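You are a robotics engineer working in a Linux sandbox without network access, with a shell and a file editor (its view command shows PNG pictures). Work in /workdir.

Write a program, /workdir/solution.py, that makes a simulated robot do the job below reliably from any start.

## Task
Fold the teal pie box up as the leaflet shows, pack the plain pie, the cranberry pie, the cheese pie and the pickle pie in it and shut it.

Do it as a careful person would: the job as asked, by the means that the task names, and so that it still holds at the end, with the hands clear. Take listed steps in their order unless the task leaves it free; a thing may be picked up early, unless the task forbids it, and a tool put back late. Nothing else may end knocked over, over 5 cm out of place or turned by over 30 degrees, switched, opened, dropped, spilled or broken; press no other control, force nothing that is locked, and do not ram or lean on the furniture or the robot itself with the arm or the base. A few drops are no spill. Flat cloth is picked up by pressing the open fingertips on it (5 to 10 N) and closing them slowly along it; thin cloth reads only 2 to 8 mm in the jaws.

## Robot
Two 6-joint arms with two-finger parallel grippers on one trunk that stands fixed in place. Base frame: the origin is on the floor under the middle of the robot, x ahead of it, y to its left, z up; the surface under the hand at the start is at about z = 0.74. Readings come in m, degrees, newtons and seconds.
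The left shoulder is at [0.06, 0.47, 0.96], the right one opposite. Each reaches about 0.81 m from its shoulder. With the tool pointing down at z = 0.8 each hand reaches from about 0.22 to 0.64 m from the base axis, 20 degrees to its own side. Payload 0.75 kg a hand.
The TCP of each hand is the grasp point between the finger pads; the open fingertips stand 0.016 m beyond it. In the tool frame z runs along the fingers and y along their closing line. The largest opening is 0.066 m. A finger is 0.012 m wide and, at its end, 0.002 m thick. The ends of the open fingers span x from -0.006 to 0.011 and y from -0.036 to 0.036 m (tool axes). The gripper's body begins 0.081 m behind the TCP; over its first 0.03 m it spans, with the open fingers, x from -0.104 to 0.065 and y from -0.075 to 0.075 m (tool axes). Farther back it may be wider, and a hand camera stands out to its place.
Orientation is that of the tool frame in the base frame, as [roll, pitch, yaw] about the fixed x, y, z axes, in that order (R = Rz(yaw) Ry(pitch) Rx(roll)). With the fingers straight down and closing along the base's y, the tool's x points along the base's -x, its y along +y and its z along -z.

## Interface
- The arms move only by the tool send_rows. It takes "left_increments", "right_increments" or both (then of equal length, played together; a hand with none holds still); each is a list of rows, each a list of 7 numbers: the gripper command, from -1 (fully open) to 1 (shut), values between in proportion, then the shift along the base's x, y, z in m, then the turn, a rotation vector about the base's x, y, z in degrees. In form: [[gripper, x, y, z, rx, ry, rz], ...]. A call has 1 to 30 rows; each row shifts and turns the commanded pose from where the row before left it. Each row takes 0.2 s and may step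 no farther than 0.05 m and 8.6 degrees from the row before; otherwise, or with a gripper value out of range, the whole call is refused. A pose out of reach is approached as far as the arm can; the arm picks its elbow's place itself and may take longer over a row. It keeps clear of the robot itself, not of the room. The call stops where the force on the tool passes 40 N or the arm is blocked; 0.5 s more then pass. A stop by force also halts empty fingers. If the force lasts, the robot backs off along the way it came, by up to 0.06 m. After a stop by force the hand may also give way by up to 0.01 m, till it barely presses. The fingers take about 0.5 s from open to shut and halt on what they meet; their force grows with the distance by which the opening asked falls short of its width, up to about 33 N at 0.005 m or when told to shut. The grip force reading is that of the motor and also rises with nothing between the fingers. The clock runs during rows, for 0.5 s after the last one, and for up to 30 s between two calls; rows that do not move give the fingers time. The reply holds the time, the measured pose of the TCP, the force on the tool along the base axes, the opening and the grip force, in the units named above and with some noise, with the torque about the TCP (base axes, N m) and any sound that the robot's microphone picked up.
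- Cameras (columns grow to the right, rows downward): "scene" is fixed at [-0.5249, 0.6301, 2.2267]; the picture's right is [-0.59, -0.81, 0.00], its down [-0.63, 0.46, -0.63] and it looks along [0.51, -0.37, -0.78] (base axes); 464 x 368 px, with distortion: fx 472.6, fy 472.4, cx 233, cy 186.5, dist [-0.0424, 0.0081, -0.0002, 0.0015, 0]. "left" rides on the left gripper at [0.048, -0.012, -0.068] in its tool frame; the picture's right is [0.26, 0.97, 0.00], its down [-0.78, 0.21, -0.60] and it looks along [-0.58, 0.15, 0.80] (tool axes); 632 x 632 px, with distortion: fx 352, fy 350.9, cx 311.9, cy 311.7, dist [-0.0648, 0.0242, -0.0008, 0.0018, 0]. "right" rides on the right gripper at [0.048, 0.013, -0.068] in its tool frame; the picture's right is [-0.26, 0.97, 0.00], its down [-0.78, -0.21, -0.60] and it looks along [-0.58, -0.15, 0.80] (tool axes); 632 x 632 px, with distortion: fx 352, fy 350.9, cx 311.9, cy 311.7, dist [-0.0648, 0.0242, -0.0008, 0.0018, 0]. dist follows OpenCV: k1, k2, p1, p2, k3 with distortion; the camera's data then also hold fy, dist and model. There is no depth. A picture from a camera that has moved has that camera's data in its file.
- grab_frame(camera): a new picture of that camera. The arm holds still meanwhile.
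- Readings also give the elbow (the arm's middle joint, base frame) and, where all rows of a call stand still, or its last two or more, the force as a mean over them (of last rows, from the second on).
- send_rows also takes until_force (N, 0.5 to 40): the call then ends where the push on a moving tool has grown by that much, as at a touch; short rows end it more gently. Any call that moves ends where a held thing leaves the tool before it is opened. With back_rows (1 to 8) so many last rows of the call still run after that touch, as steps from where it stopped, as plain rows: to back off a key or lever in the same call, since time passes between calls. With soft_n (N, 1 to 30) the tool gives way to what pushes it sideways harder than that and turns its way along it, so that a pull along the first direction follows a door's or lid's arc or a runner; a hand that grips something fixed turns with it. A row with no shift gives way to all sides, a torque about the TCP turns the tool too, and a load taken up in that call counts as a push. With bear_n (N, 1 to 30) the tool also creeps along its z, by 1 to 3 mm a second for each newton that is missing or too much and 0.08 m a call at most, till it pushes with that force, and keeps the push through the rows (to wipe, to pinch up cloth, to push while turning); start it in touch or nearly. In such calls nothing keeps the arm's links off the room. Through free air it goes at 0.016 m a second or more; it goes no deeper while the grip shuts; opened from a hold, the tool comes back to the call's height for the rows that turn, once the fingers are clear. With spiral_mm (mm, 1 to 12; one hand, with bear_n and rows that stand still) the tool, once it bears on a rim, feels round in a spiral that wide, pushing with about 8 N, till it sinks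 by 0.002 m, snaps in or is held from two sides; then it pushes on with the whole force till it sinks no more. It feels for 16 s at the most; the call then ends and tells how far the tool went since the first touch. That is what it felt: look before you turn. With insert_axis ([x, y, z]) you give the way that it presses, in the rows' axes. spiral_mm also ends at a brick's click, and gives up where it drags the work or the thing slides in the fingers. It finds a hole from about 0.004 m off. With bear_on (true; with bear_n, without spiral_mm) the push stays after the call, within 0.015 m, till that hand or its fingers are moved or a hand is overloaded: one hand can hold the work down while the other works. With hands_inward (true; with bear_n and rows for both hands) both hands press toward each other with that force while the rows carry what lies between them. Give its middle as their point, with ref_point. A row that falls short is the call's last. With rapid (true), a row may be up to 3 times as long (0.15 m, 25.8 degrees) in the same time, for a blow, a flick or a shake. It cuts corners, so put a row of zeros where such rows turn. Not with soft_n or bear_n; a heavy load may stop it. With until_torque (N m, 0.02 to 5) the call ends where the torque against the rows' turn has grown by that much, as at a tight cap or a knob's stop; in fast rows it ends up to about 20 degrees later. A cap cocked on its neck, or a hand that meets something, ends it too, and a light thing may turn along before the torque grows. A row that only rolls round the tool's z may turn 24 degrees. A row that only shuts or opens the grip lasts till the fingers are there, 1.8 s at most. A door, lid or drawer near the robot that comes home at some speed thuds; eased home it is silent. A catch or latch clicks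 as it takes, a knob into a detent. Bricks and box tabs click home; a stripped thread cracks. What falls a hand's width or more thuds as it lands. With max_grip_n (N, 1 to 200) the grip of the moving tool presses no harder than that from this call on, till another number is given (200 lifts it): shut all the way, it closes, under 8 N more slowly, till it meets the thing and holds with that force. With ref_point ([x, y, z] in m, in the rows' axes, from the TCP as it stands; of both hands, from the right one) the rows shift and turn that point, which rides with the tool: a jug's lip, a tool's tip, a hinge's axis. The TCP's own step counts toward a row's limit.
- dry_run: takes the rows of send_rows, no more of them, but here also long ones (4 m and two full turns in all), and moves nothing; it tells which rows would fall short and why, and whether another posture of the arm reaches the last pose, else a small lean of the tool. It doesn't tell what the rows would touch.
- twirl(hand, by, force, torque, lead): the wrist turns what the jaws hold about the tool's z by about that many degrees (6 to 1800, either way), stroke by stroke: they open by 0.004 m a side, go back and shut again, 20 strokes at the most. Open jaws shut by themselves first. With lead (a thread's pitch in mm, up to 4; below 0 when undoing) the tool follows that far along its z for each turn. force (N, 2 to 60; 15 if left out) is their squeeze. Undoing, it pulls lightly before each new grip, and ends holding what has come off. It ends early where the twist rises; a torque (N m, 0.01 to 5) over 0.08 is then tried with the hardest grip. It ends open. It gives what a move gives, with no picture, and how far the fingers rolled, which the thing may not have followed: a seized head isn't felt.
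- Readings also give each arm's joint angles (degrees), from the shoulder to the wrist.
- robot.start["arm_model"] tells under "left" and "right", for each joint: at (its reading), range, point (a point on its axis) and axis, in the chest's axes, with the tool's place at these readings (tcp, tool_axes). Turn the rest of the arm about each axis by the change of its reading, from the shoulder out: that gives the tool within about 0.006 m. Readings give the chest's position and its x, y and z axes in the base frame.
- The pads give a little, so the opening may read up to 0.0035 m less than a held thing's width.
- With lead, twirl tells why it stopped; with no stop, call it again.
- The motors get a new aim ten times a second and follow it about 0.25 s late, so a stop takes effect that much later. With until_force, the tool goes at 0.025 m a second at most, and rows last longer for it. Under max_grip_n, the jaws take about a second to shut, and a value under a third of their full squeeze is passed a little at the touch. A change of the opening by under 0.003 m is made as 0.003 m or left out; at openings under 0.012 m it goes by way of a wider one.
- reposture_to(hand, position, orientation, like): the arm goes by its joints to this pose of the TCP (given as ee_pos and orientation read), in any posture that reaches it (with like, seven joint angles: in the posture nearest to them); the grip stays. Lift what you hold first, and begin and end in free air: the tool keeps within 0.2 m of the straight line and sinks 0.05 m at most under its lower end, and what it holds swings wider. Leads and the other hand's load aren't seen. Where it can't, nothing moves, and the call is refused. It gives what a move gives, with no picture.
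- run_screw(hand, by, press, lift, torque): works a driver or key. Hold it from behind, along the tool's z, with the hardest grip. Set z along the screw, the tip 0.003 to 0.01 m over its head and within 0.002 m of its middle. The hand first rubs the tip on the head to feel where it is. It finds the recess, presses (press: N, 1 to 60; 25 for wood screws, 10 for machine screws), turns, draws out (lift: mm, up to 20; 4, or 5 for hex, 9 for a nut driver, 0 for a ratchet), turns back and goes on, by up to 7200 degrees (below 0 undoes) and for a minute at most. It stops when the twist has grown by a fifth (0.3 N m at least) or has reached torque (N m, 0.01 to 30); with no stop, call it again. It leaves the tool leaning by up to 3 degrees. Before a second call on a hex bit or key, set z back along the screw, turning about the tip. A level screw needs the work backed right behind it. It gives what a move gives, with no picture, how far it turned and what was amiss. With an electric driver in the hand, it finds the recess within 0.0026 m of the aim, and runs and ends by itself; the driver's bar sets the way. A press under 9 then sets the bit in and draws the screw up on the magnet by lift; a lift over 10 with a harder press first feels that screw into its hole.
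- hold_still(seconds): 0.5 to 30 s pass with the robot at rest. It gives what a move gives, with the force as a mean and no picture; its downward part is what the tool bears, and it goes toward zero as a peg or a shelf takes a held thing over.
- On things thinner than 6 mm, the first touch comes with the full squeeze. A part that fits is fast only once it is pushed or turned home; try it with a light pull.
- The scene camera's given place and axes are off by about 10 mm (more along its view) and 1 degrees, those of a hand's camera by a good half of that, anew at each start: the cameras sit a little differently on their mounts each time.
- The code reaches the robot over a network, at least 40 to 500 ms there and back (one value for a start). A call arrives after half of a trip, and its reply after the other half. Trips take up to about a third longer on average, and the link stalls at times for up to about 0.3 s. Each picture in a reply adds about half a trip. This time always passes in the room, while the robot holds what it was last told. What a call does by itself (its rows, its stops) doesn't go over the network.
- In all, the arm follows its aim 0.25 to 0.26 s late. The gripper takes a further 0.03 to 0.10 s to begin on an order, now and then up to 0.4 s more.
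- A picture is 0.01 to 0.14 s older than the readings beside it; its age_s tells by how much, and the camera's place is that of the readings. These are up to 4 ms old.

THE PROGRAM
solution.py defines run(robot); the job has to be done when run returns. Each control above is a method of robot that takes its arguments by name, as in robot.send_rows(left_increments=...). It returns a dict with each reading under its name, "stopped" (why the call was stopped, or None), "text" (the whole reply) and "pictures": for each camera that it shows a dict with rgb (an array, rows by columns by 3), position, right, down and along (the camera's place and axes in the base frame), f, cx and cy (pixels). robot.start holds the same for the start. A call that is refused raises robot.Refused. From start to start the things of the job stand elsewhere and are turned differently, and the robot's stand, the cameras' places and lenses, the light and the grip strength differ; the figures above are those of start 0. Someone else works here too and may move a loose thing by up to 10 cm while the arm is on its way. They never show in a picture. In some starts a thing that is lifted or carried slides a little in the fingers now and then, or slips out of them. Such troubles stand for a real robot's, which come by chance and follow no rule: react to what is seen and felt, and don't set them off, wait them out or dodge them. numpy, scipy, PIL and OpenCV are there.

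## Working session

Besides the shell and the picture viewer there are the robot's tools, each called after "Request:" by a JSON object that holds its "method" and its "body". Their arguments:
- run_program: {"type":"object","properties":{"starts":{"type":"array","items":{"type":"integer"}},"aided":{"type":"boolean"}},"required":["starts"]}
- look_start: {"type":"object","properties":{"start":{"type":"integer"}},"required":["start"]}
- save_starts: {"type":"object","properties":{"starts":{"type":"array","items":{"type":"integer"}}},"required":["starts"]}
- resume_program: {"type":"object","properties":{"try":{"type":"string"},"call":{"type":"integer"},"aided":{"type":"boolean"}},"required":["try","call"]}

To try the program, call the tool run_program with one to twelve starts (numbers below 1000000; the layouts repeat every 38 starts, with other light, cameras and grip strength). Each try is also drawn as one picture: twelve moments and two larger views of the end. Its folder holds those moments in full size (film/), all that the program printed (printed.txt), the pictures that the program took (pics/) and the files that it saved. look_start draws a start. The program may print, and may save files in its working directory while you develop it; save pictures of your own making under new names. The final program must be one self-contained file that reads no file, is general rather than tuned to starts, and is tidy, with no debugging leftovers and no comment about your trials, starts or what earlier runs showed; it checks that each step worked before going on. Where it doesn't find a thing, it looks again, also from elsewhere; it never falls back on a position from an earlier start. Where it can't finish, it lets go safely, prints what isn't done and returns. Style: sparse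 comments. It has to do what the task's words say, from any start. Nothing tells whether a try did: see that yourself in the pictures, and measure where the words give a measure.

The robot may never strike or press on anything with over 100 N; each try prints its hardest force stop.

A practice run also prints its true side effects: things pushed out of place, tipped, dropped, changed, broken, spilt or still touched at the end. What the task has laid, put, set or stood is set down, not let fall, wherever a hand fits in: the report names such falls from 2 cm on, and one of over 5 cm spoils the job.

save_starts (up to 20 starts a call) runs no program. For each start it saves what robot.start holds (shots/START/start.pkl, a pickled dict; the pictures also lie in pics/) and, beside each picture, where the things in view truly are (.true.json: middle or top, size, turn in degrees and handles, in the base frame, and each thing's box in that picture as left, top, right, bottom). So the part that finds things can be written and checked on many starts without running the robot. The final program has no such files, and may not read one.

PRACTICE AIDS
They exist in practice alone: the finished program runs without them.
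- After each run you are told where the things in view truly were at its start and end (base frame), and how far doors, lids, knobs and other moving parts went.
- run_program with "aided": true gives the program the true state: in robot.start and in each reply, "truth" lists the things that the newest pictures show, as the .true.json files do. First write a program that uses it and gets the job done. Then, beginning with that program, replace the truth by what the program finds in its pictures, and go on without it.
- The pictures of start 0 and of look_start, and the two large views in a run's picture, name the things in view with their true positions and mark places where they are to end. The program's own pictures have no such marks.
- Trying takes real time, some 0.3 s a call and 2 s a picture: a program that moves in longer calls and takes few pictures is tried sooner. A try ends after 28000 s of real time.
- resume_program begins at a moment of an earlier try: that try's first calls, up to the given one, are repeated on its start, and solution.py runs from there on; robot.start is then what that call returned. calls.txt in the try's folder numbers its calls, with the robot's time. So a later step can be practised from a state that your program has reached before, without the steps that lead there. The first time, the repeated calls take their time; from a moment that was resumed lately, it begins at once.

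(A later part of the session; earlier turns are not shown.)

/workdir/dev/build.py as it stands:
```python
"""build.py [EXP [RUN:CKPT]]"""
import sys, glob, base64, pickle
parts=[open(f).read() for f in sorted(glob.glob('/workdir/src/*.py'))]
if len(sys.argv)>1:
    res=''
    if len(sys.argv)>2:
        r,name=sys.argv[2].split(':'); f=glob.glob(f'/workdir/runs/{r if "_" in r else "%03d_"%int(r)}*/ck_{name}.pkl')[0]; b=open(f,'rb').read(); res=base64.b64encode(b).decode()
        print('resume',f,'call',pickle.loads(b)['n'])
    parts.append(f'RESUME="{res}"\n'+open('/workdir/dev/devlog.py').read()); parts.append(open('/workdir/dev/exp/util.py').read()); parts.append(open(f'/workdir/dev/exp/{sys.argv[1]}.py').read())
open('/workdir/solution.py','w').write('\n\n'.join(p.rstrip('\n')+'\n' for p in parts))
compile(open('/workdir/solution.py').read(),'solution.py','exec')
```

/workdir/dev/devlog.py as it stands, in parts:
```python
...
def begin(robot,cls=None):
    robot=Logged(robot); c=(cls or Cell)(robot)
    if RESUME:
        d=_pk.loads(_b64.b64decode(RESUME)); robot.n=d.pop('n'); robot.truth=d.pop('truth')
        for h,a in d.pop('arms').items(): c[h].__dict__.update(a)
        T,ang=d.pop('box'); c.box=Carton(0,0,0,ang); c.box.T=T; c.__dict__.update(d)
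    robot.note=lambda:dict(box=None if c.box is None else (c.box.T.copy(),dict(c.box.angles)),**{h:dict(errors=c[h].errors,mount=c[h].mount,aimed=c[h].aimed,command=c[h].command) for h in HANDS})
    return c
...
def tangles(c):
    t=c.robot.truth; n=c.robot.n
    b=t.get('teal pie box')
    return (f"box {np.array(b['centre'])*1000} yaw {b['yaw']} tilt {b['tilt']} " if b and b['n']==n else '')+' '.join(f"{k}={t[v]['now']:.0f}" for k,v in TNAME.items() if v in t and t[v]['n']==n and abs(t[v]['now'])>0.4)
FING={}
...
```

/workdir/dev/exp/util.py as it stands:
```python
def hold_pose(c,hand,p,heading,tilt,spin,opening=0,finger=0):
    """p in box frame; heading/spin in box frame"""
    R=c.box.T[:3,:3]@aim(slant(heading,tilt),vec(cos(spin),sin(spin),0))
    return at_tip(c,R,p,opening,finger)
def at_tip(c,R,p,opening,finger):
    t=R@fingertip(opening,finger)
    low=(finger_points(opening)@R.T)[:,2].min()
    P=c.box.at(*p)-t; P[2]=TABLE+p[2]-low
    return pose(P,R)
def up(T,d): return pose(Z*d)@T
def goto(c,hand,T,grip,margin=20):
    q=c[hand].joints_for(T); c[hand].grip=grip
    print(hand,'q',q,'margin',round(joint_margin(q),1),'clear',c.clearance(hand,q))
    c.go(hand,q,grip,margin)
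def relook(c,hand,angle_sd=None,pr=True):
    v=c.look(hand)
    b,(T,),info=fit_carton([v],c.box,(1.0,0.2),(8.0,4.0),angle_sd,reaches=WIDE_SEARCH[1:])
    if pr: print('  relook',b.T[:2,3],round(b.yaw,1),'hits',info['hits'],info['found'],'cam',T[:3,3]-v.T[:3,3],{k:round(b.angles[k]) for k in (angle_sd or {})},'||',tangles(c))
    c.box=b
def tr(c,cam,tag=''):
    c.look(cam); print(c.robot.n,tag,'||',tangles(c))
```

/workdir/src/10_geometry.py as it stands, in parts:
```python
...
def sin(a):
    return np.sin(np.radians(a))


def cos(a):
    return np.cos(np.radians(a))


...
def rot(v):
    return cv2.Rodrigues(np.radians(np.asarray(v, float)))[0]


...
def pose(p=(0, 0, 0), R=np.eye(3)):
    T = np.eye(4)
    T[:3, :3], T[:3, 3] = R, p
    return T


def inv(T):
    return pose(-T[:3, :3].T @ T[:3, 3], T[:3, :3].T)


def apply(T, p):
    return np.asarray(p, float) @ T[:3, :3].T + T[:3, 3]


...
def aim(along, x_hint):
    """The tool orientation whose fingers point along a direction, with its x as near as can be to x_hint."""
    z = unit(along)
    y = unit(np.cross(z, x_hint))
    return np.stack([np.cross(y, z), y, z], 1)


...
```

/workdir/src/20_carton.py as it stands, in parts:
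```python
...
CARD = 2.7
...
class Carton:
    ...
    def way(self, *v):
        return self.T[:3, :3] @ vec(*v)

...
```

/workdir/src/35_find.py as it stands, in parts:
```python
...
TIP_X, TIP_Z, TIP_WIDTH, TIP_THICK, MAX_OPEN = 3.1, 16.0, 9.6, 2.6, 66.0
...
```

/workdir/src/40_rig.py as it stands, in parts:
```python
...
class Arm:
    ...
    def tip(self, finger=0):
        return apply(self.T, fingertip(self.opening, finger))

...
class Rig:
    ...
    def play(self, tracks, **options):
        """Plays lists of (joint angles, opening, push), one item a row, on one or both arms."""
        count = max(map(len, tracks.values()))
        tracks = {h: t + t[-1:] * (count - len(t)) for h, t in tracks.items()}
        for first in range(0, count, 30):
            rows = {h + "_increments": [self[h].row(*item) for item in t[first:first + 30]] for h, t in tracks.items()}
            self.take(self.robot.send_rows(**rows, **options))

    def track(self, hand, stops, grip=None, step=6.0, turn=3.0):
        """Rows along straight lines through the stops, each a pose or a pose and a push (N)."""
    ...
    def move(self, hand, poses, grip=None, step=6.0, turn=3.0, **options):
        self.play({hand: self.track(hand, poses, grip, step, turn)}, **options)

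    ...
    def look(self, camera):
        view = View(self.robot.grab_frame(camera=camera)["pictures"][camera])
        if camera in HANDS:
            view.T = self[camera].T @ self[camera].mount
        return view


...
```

```bash
cd /workdir && cat > dev/exp/e2.py <<'EOF'
def run(robot):
    c=begin(robot); W=c.box.way
    H=hold_pose(c,'right',(-45,20,CARD),80,25,0)
    goto(c,'right',up(H,25),0)
    c.move('right',[H,(H,W(0,0,-20))],step=4)
    O=40
    for k,(lean,pre,step) in enumerate([(l,p,3) for l in (0,8,-8,18) for p in (4,7,10)]):
        R=c.box.T[:3,:3]@rot(Y*lean)@rot(-X*42)@aim(-Z,-Y)
        f=1 if (R[:,1]@c.box.way(1,0,0))>0 else -1
        FING['left']=f
        P=lambda x,z: at_tip(c,R,(x,20,z),O,f)
        if k==0: goto(c,'left',P(142,30),O)
        else: c.move('left',[P(126,20),P(126,4),(P(126,2),W(0,0,-2)),P(126,12),P(142,25)])
        relook(c,'left',pr=False)
        c.move('left',[P(138,0),(P(138,0),W(0,0,-3)),(P(131.5,0),W(-1,0,-2))],step=4)
        c.play({'left':c.track('left',[(P(131.5,0),W(-pre,0,-2))]),'right':c.track('right',[(H,W(pre*0.5,0,-20))])}); z0=apply(inv(c.box.T),c['left'].tip(f))
        arc=lambda A:[(P(86.5+45*cos(a),45*sin(a)),W(-pre*cos(a)-min(a/10,1.5)*sin(a),0,-pre*sin(a)+min(a/10,1.5)*cos(a))) for a in A]
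        c.move('left',arc(range(0,31,5)),step=step); c.look('left')
        print(lean,pre,'start',z0,'end',apply(inv(c.box.T),c['left'].tip(f)),'lag',inv(c.box.T)[:3,:3]@apply(c['left'].goal-c['left'].T,Z*TIP_Z),tangles(c))
        T=c['left'].T
        c.play({'left':c.track('left',[T,pose(W(20,0,5))@T]),'right':c.track('right',[(H,W(0,0,-20))])})
EOF
python3 dev/build.py e2 11:survey
```

```text
resume /workdir/runs/011_start27/ck_survey.pkl call 28
```

Request:
{"method": "resume_program", "body": {"try": "011_start27", "call": 28, "aided": true}}

```text
start 27: the program ran to its end; ended at 250 s after 87 calls; force stops 0; side effects: pie box is still touched; picture: runs/019_start27/film.png
truly, at the start (base frame, m): teal pie box middle [0.365, 0.06, 0.741], turned -12.0 degrees; plain pie middle [0.466, -0.345, 0.76], turned 100.0 degrees; teal pie box inside top [0.366, 0.062, 0.743], turned -12.0 degrees; cranberry pie middle [0.45, -0.258, 0.76], turned 140.0 degrees; cheese pie middle [0.379, -0.36, 0.76], turned -180.0 degrees; pickle pie middle [0.363, -0.274, 0.76], turned -140.0 degrees; teal pie box left front ear middle [0.235, -0.032, 0.741], turned to -0.0 degrees (shut 90.0, open 0.0); teal pie box left side middle [0.258, 0.082, 0.741], turned to 0.0 degrees (shut 90.0, open 0.0); teal pie box front wall middle [0.342, -0.052, 0.741], turned to -0.0 degrees (shut 90.0, open 0.0); teal pie box wall top middle [0.337, -0.077, 0.741], turned to 0.0 degrees (shut 90.0, open 0.0); teal pie box inner wall middle [0.332, -0.102, 0.741], turned to 0.0 degrees (shut 90.0, open 0.0); pie tray middle [0.415, -0.309, 0.744], turned 100.0 degrees; teal pie box right front ear middle [0.449, -0.076, 0.741], turned to -0.0 degrees (shut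 90.0, open 0.0); teal pie box left back ear middle [0.281, 0.194, 0.741], turned to 0.0 degrees (shut 90.0, open 0.0); teal pie box right side middle [0.472, 0.039, 0.741], turned to 0.0 degrees (shut 90.0, open 0.0); teal pie box back wall middle [0.388, 0.172, 0.741], turned to -0.0 degrees (shut 90.0, open 0.0)
truly, at the end (base frame, m): teal pie box middle [0.363, 0.058, 0.741], turned -11.0 degrees; plain pie middle [0.466, -0.345, 0.76], turned 100.0 degrees; teal pie box inside top [0.363, 0.06, 0.743], turned -11.0 degrees; cranberry pie middle [0.45, -0.258, 0.76], turned 140.0 degrees; cheese pie middle [0.379, -0.36, 0.76], turned -180.0 degrees; pickle pie middle [0.363, -0.274, 0.76], turned -140.0 degrees; teal pie box right side middle [0.469, 0.038, 0.748], turned to 17.1 degrees (shut 90.0, open 0.0); teal pie box left side middle [0.255, 0.078, 0.742], turned to 0.0 degrees (shut 90.0, open 0.0); teal pie box right back ear middle [0.49, 0.15, 0.748], turned to 0.0 degrees (shut 90.0, open 0.0); teal pie box back wall middle [0.384, 0.17, 0.741], turned to 0.0 degrees (shut 90.0, open 0.0); teal pie box left back ear middle [0.276, 0.19, 0.742], turned to 0.0 degrees (shut 90.0, open 0.0); teal pie box front wall middle [0.342, -0.054, 0.742], turned to 0.0 degrees (shut 90.0, open 0.0); teal pie box left front ear middle [0.234, -0.037, 0.742], turned to 0.0 degrees (shut 90.0, open 0.0); teal pie box right front ear middle [0.447, -0.077, 0.748], turned to 0.0 degrees (shut 90.0, open 0.0); teal pie box wall top middle [0.337, -0.08, 0.742], turned to 0.0 degrees (shut 90.0, open 0.0); teal pie box inner wall middle [0.332, -0.105, 0.742], turned to 0.0 degrees (shut 90.0, open 0.0)
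truly, parts that move: teal pie box left front ear turns from 90 (shut) to 0 (open) degrees: -0 at the start, -0 to -0 on the way, 0 at the end; teal pie box left side turns from 90 (shut) to 0 (open) degrees: 0 at the start, 0 to 0 on the way, 0 at the end; teal pie box front wall turns from 90 (shut) to 0 (open) degrees: -0 at the start, -0 to -0 on the way, 0 at the end; teal pie box wall top turns from 90 (shut) to 0 (open) degrees: 0 at the start, 0 to 0 on the way, 0 at the end; teal pie box inner wall turns from 90 (shut) to 0 (open) degrees: 0 at the start, 0 to 0 on the way, 0 at the end; teal pie box right front ear turns from 90 (shut) to 0 (open) degrees: -0 at the start, -0 to -0 on the way, 0 at the end; teal pie box left back ear turns from 90 (shut) to 0 (open) degrees: 0 at the start, 0 to 0 on the way, 0 at the end; teal pie box right side turns from 90 (shut) to 0 (open) degrees: 0 at the start, 0 to 40.4 on the way, 17.1 at the end
right q [  64.5   49.5   69.4    2.5   36.9 -105.4] margin 20.5 clear [25.]
left q [-29.2  53.3  68.8 -55.3  54.1 -79.5] margin 16.7 clear [27.3]
0 4 start [132.   20.8   8.5] end [112.8  11.   22.4] lag [12.6  8.5  3.1] box [365.  59. 741.] yaw -12.0 tilt 0 
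0 7 start [129.4  21.    8.1] end [104.7   6.4  18.3] lag [20.7 12.6  7. ] box [365.  59. 741.] yaw -12.0 tilt 0 
0 10 start [126.7  20.5   7.5] end [96.6 -0.1 13.5] lag [28.7 18.6 11.6] box [365.  58. 741.] yaw -12.0 tilt 0 
8 4 start [132.2  22.2   5.5] end [112.8   8.5  22.8] lag [12.6 10.9  3.1] box [364.  58. 741.] yaw -11.0 tilt 0 
8 7 start [131.5  21.9   5.3] end [105.    3.7  19. ] lag [20.3 15.3  6.7] box [364.  58. 741.] yaw -11.0 tilt 0 
8 10 start [131.4  21.8   5.4] end [97.6 -0.9 16.9] lag [27.6 19.4  8.6] box [363.  59. 741.] yaw -11.0 tilt 0 side+=4
-8 4 start [130.6  20.6  13.8] end [113.8  11.7  29.6] lag [11.7  7.8  1.9] box [363.  59. 741.] yaw -11.0 tilt 0 side+=3
-8 7 start [128.7  18.8  13.8] end [106.1   6.1  25.7] lag [19.4 12.9  5.5] box [363.  58. 741.] yaw -11.0 tilt 0 side+=3
-8 10 start [124.9  17.5  13.5] end [97.3  0.3 22.7] lag [28.1 18.3  8.3] box [363.  58. 741.] yaw -11.0 tilt 0 side+=3
18 4 start [133.3  21.4   6.3] end [127.8  22.   25.7] lag [-1.6 -2.   0.5] box [363.  58. 741.] yaw -11.0 tilt 0 side+=31
18 7 start [132.6  22.4   6.3] end [125.3  22.5  25.3] lag [ 0.8 -2.5  0.9] box [363.  58. 741.] yaw -11.0 tilt 0 side+=35
18 10 start [132.7  22.4   5.5] end [123.3  22.6  26.5] lag [ 2.8 -2.8 -0.4] box [363.  58. 741.] yaw -11.0 tilt 0 side+=40
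```

```bash
cd /workdir && wc -l src/*.py dev/*.py dev/exp/*.py
```

```text
  142 src/10_geometry.py
  103 src/20_carton.py
  137 src/30_vision.py
  106 src/35_find.py
   64 src/38_room.py
  194 src/40_rig.py
  126 src/50_survey.py
   10 dev/an1.py
   13 dev/an2.py
   23 dev/an3.py
   17 dev/an4.py
   21 dev/an5.py
   27 dev/an6.py
   13 dev/an7.py
   11 dev/build.py
   66 dev/calib_outline.py
   38 dev/devlog.py
   10 dev/fing.py
   40 dev/fing2.py
   31 dev/geom.py
   21 dev/gr.py
    7 dev/leaf.py
   13 dev/leaflet.py
   33 dev/lib.py
    9 dev/mont.py
   15 dev/overview.py
   20 dev/rect0.py
    9 dev/t_find.py
   30 dev/exp/calib.py
    6 dev/exp/e1.py
   21 dev/exp/e2.py
   19 dev/exp/e3.py
   13 dev/exp/e4.py
   22 dev/exp/e5.py
   19 dev/exp/fric.py
   21 dev/exp/util.py
 1470 total
```

```bash
cd /workdir && cat src/10_geometry.py src/20_carton.py
```

```text
"""Folds the teal pie box, packs the four pies and shuts the lid.

Lengths are in mm and angles in degrees unless a name says otherwise. Poses are 4x4 matrices.
The box frame has its origin on the table under the middle of the floor panel and y towards the lid.
"""
import cv2
import numpy as np
from scipy.ndimage import map_coordinates
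from scipy.spatial.transform import Rotation

TABLE = 740.0
HANDS = ("left", "right")
X, Y, Z = np.eye(3)


class Trouble(Exception):
    """A step did not work and could not be mended."""


def vec(*a):
    return np.array(a, float)


def unit(v):
    v = np.asarray(v, float)
    return v / (np.linalg.norm(v, axis=-1, keepdims=True) + 1e-12)


def sin(a):
    return np.sin(np.radians(a))


def cos(a):
    return np.cos(np.radians(a))


def atan(y, x):
    return np.degrees(np.arctan2(y, x))


def wrap(a):
    return (a + 180.0) % 360.0 - 180.0


def rot(v):
    return cv2.Rodrigues(np.radians(np.asarray(v, float)))[0]


def rotvec(R):
    return Rotation.from_matrix(R[:3, :3]).as_rotvec(degrees=True)


def pose(p=(0, 0, 0), R=np.eye(3)):
    T = np.eye(4)
    T[:3, :3], T[:3, 3] = R, p
    return T


def inv(T):
    return pose(-T[:3, :3].T @ T[:3, 3], T[:3, :3].T)


def apply(T, p):
    return np.asarray(p, float) @ T[:3, :3].T + T[:3, 3]


def about(point, v):
    R = rot(v)
    return pose(point - R @ point, R)


def nudge(d):
    return pose(d[:3], rot(d[3:]))


def blend(A, B, t):
    return pose(A[:3, 3] * (1 - t) + B[:3, 3] * t, rot(rotvec(B[:3, :3] @ A[:3, :3].T) * t) @ A[:3, :3])


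def aim(along, x_hint):
    """The tool orientation whose fingers point along a direction, with its x as near as can be to x_hint."""
    z = unit(along)
    y = unit(np.cross(z, x_hint))
    return np.stack([np.cross(y, z), y, z], 1)


def slant(heading, tilt):
    return vec(sin(tilt) * cos(heading), sin(tilt) * sin(heading), -cos(tilt))


# ---------------------------------------------------------------- arm kinematics

SHOULDER = {"left": vec(60, 470, 960), "right": vec(60, -470, 960)}
JOINT_SIGN = {"left": vec(-1, 1, 1, -1, 1, -1), "right": np.ones(6)}
JOINT_LOW, JOINT_HIGH = vec(-175, -104, 2, -175, -105, -175), vec(175, 70, 178, 175, 126, 175)
JOINT_AXES = (Z, Y, Y, Z, Y, Z)
LINKS = (vec(0, 0, 0), vec(0, 0, 0), vec(59.55, 0, 300), vec(0, 0, 200), vec(0, 0, 100), vec(0, 0, 104.7))
FLANGE_TO_TCP = 95.0
UPPER_ARM, FOREARM, WRIST_TO_TCP = float(np.hypot(59.55, 300)), 300.0, 199.7


def chain(hand, q):
    """The frames of the six joints and of the TCP."""
    T, frames = pose(SHOULDER[hand]), []
    for link, axis, angle in zip(LINKS, JOINT_AXES, q):
        T = T @ pose(link, rot(axis * angle))
        frames.append(T)
    return frames + [T @ pose(Z * FLANGE_TO_TCP)]


def forward(hand, q):
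    return chain(hand, q)[-1]


def jacobian(hand, q):
    """TCP shift (mm) and turn (rad) for each joint's turn (rad)."""
    frames = chain(hand, q)
    axes = np.array([T[:3, :3] @ a for T, a in zip(frames, JOINT_AXES)])
    arms = frames[-1][:3, 3] - np.array([T[:3, 3] for T in frames[:6]])
    return np.vstack([np.cross(axes, arms).T, axes.T])


def inverse(hand, T, near=None):
    """Joint angles for a TCP pose, limits not applied; with near, the wrist posture closest to it."""
    w = T[:3, 3] - WRIST_TO_TCP * T[:3, 2] - SHOULDER[hand]
    d = min(np.linalg.norm(w), UPPER_ARM + FOREARM - 1e-6)
    bend = np.degrees(np.arccos(np.clip((d * d - UPPER_ARM ** 2 - FOREARM ** 2) / (2 * UPPER_ARM * FOREARM), -1, 1)))
    offset = atan(59.55, 300)
    q1 = atan(w[1], w[0])
    q2 = atan(np.hypot(w[0], w[1]), w[2]) - atan(FOREARM * sin(bend), UPPER_ARM + FOREARM * cos(bend)) - offset
    q3 = bend + offset
    W = (rot(Z * q1) @ rot(Y * (q2 + q3))).T @ T[:3, :3]
    q = vec(q1, q2, q3, atan(W[1, 2], W[0, 2]), atan(np.hypot(W[0, 2], W[1, 2]), W[2, 2]), atan(W[2, 1], -W[2, 0]))
    if near is None:
        return q
    options = [near + wrap(o - near) for o in (q, q * [1, 1, 1, 1, -1, 1] + [0, 0, 0, 180, 0, 180])]
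    return min(options, key=lambda o: np.abs(o - near).sum())


def joint_margin(q):
    """Degrees left before a joint limit or the stretched elbow."""
    return min((q - JOINT_LOW).min(), (JOINT_HIGH - q).min(), q[2] - 24.0)
# ---------------------------------------------------------------- the carton

CARD = 2.7


def _mirrored(half):
    return half + [(-x, y) for x, y in reversed(half)]


# name: parent, a point on the crease, the axis that folds it up, outline in the flat blank
PANELS = {
    "floor": (None, (0, 0), Z, _mirrored([(86.5, -91.5), (86.5, 91.5)])),
    "front": ("floor", (0, -91.6), -X, _mirrored([(88.3, -136.7), (88.3, -100), (86.5, -91.5)])),
    "ridge": ("front", (0, -136.7), -X, _mirrored([(84.1, -143.5), (84.4, -136.7)])),
    "inner": ("ridge", (0, -143.5), -X, _mirrored([(81.6, -185.3), (84.1, -143.5)])),
    "back": ("floor", (0, 91.5), X, _mirrored([(86.5, 91.5), (86.5, 136.4)])),
    "lid": ("back", (0, 136.4), X, _mirrored([(82.1, 136.4), (82.1, 309.6)])),
    "flap": ("lid", (0, 309.6), X, _mirrored([(77, 309.6), (65, 346.2)])),
}
SIGN = {1: "+", -1: "-"}
for _s, _n in SIGN.items():
    for _name, _parent, _pivot, _axis, _outline in (
        ("side", "floor", (86.5, 0), -_s * Y, [(86.5, -88.3), (131.85, -88.3), (131.85, 88.3), (86.5, 88.3)]),
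        ("fear", "side" + _n, (110, -88.3), -X, [(90.5, -145.6), (120, -145.6), (130.1, -126), (130.1, -88.3), (90.5, -88.3)]),
        ("bear", "side" + _n, (110, 88.3), X, [(90.2, 88.3), (129.8, 88.3), (129.8, 121.5), (120, 141.8), (90.2, 141.8)]),
        ("wing", "lid", (82.1, 223), -_s * Y,
         [(82.1, 143.5), (89, 145.3), (96, 149.6), (105, 159), (118.7, 183), (118.7, 290), (82.1, 303)]),
        ("tab", "inner", (48, -185.3), Z, [(31.5, -188.3), (64, -188.3), (65.5, -185.3), (30, -185.3)]),
    ):
        PANELS[_name + _n] = (_parent, (_s * _pivot[0], _pivot[1]), _axis, [(_s * x, y) for x, y in _outline][::_s])
NAMES = list(PANELS)
CREASES = [n for n in NAMES if n != "floor" and not n.startswith("tab")]
OUTLINES = [np.array(PANELS[n][3], float) for n in NAMES]


def _moves(crease, name):
    return name is not None and (name == crease or _moves(crease, PANELS[name][0]))


MOVED_BY = np.array([[_moves(c, n) for c in CREASES] for n in NAMES])


def _edge_samples(step=3.5):
    points, normals, owner = [], [], []
    for i, outline in enumerate(OUTLINES):
        for a, b in zip(outline, np.roll(outline, -1, 0)):
            length = np.linalg.norm(b - a)
            for t in np.linspace(2, length - 2, max(int(length / step), 1)) if length > 6 else ():
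                points.append([*(a + (b - a) * t / length), 0])
                normals.append(vec(b[1] - a[1], a[0] - b[0], 0) / length)
                owner.append(i)
    return np.array(points), np.array(normals), np.array(owner)


EDGE_POINTS, EDGE_NORMALS, EDGE_OWNER = _edge_samples()
EDGE_LINES = [np.c_[n := unit((np.roll(o, -1, 0) - o)[:, ::-1] * [1, -1]), -(n * o).sum(1)] for o in OUTLINES]


class Carton:
    """Where the box lies and how far each crease is folded."""

    def __init__(self, x, y, yaw, angles=None):
        self.T = pose((x, y, TABLE), rot(Z * yaw))
        self.angles = dict.fromkeys(CREASES, 0.0) | (angles or {})

    def bent(self, angles=None):
        twin = Carton(0, 0, 0, self.angles | (angles or {}))
        twin.T = self.T.copy()
        return twin

    @property
    def yaw(self):
        return atan(self.T[1, 0], self.T[0, 0])

    def at(self, *p):
        return apply(self.T, vec(*p))

    def way(self, *v):
        return self.T[:3, :3] @ vec(*v)

    def frames(self):
        """For each panel, the map from the flat blank's mid-plane to the room."""
        out = {}
        for name, (parent, pivot, axis, _) in PANELS.items():
            out[name] = self.T @ pose(Z * CARD / 2) if parent is None else \
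                out[parent] @ about(vec(*pivot, 0), axis * self.angles.get(name, 0.0))
        return out

    def point(self, name, x, y, z=0.0):
        return apply(self.frames()[name], vec(x, y, z))


def first_hit(frames, origin, rays, grow=0.0):
    """How far along each ray the nearest panel lies (inf for none), and which one it is."""
    best, which = np.full(len(rays), np.inf), np.full(len(rays), -1)
    for i, (T, lines) in enumerate(zip(frames, EDGE_LINES)):
        o, d = (origin - T[:3, 3]) @ T[:3, :3], rays @ T[:3, :3]
        for face in (CARD / 2, -CARD / 2):
            t = (face - o[2]) / np.where(np.abs(d[:, 2]) < 1e-9, 1e-9, d[:, 2])
            inside = ((o[:2] + d[:, :2] * t[:, None]) @ lines[:, :2].T + lines[:, 2] < grow).all(1)
            hit = inside & (t > 0) & (t < best)
            best[hit], which[hit] = t[hit], i
    return best, which
```

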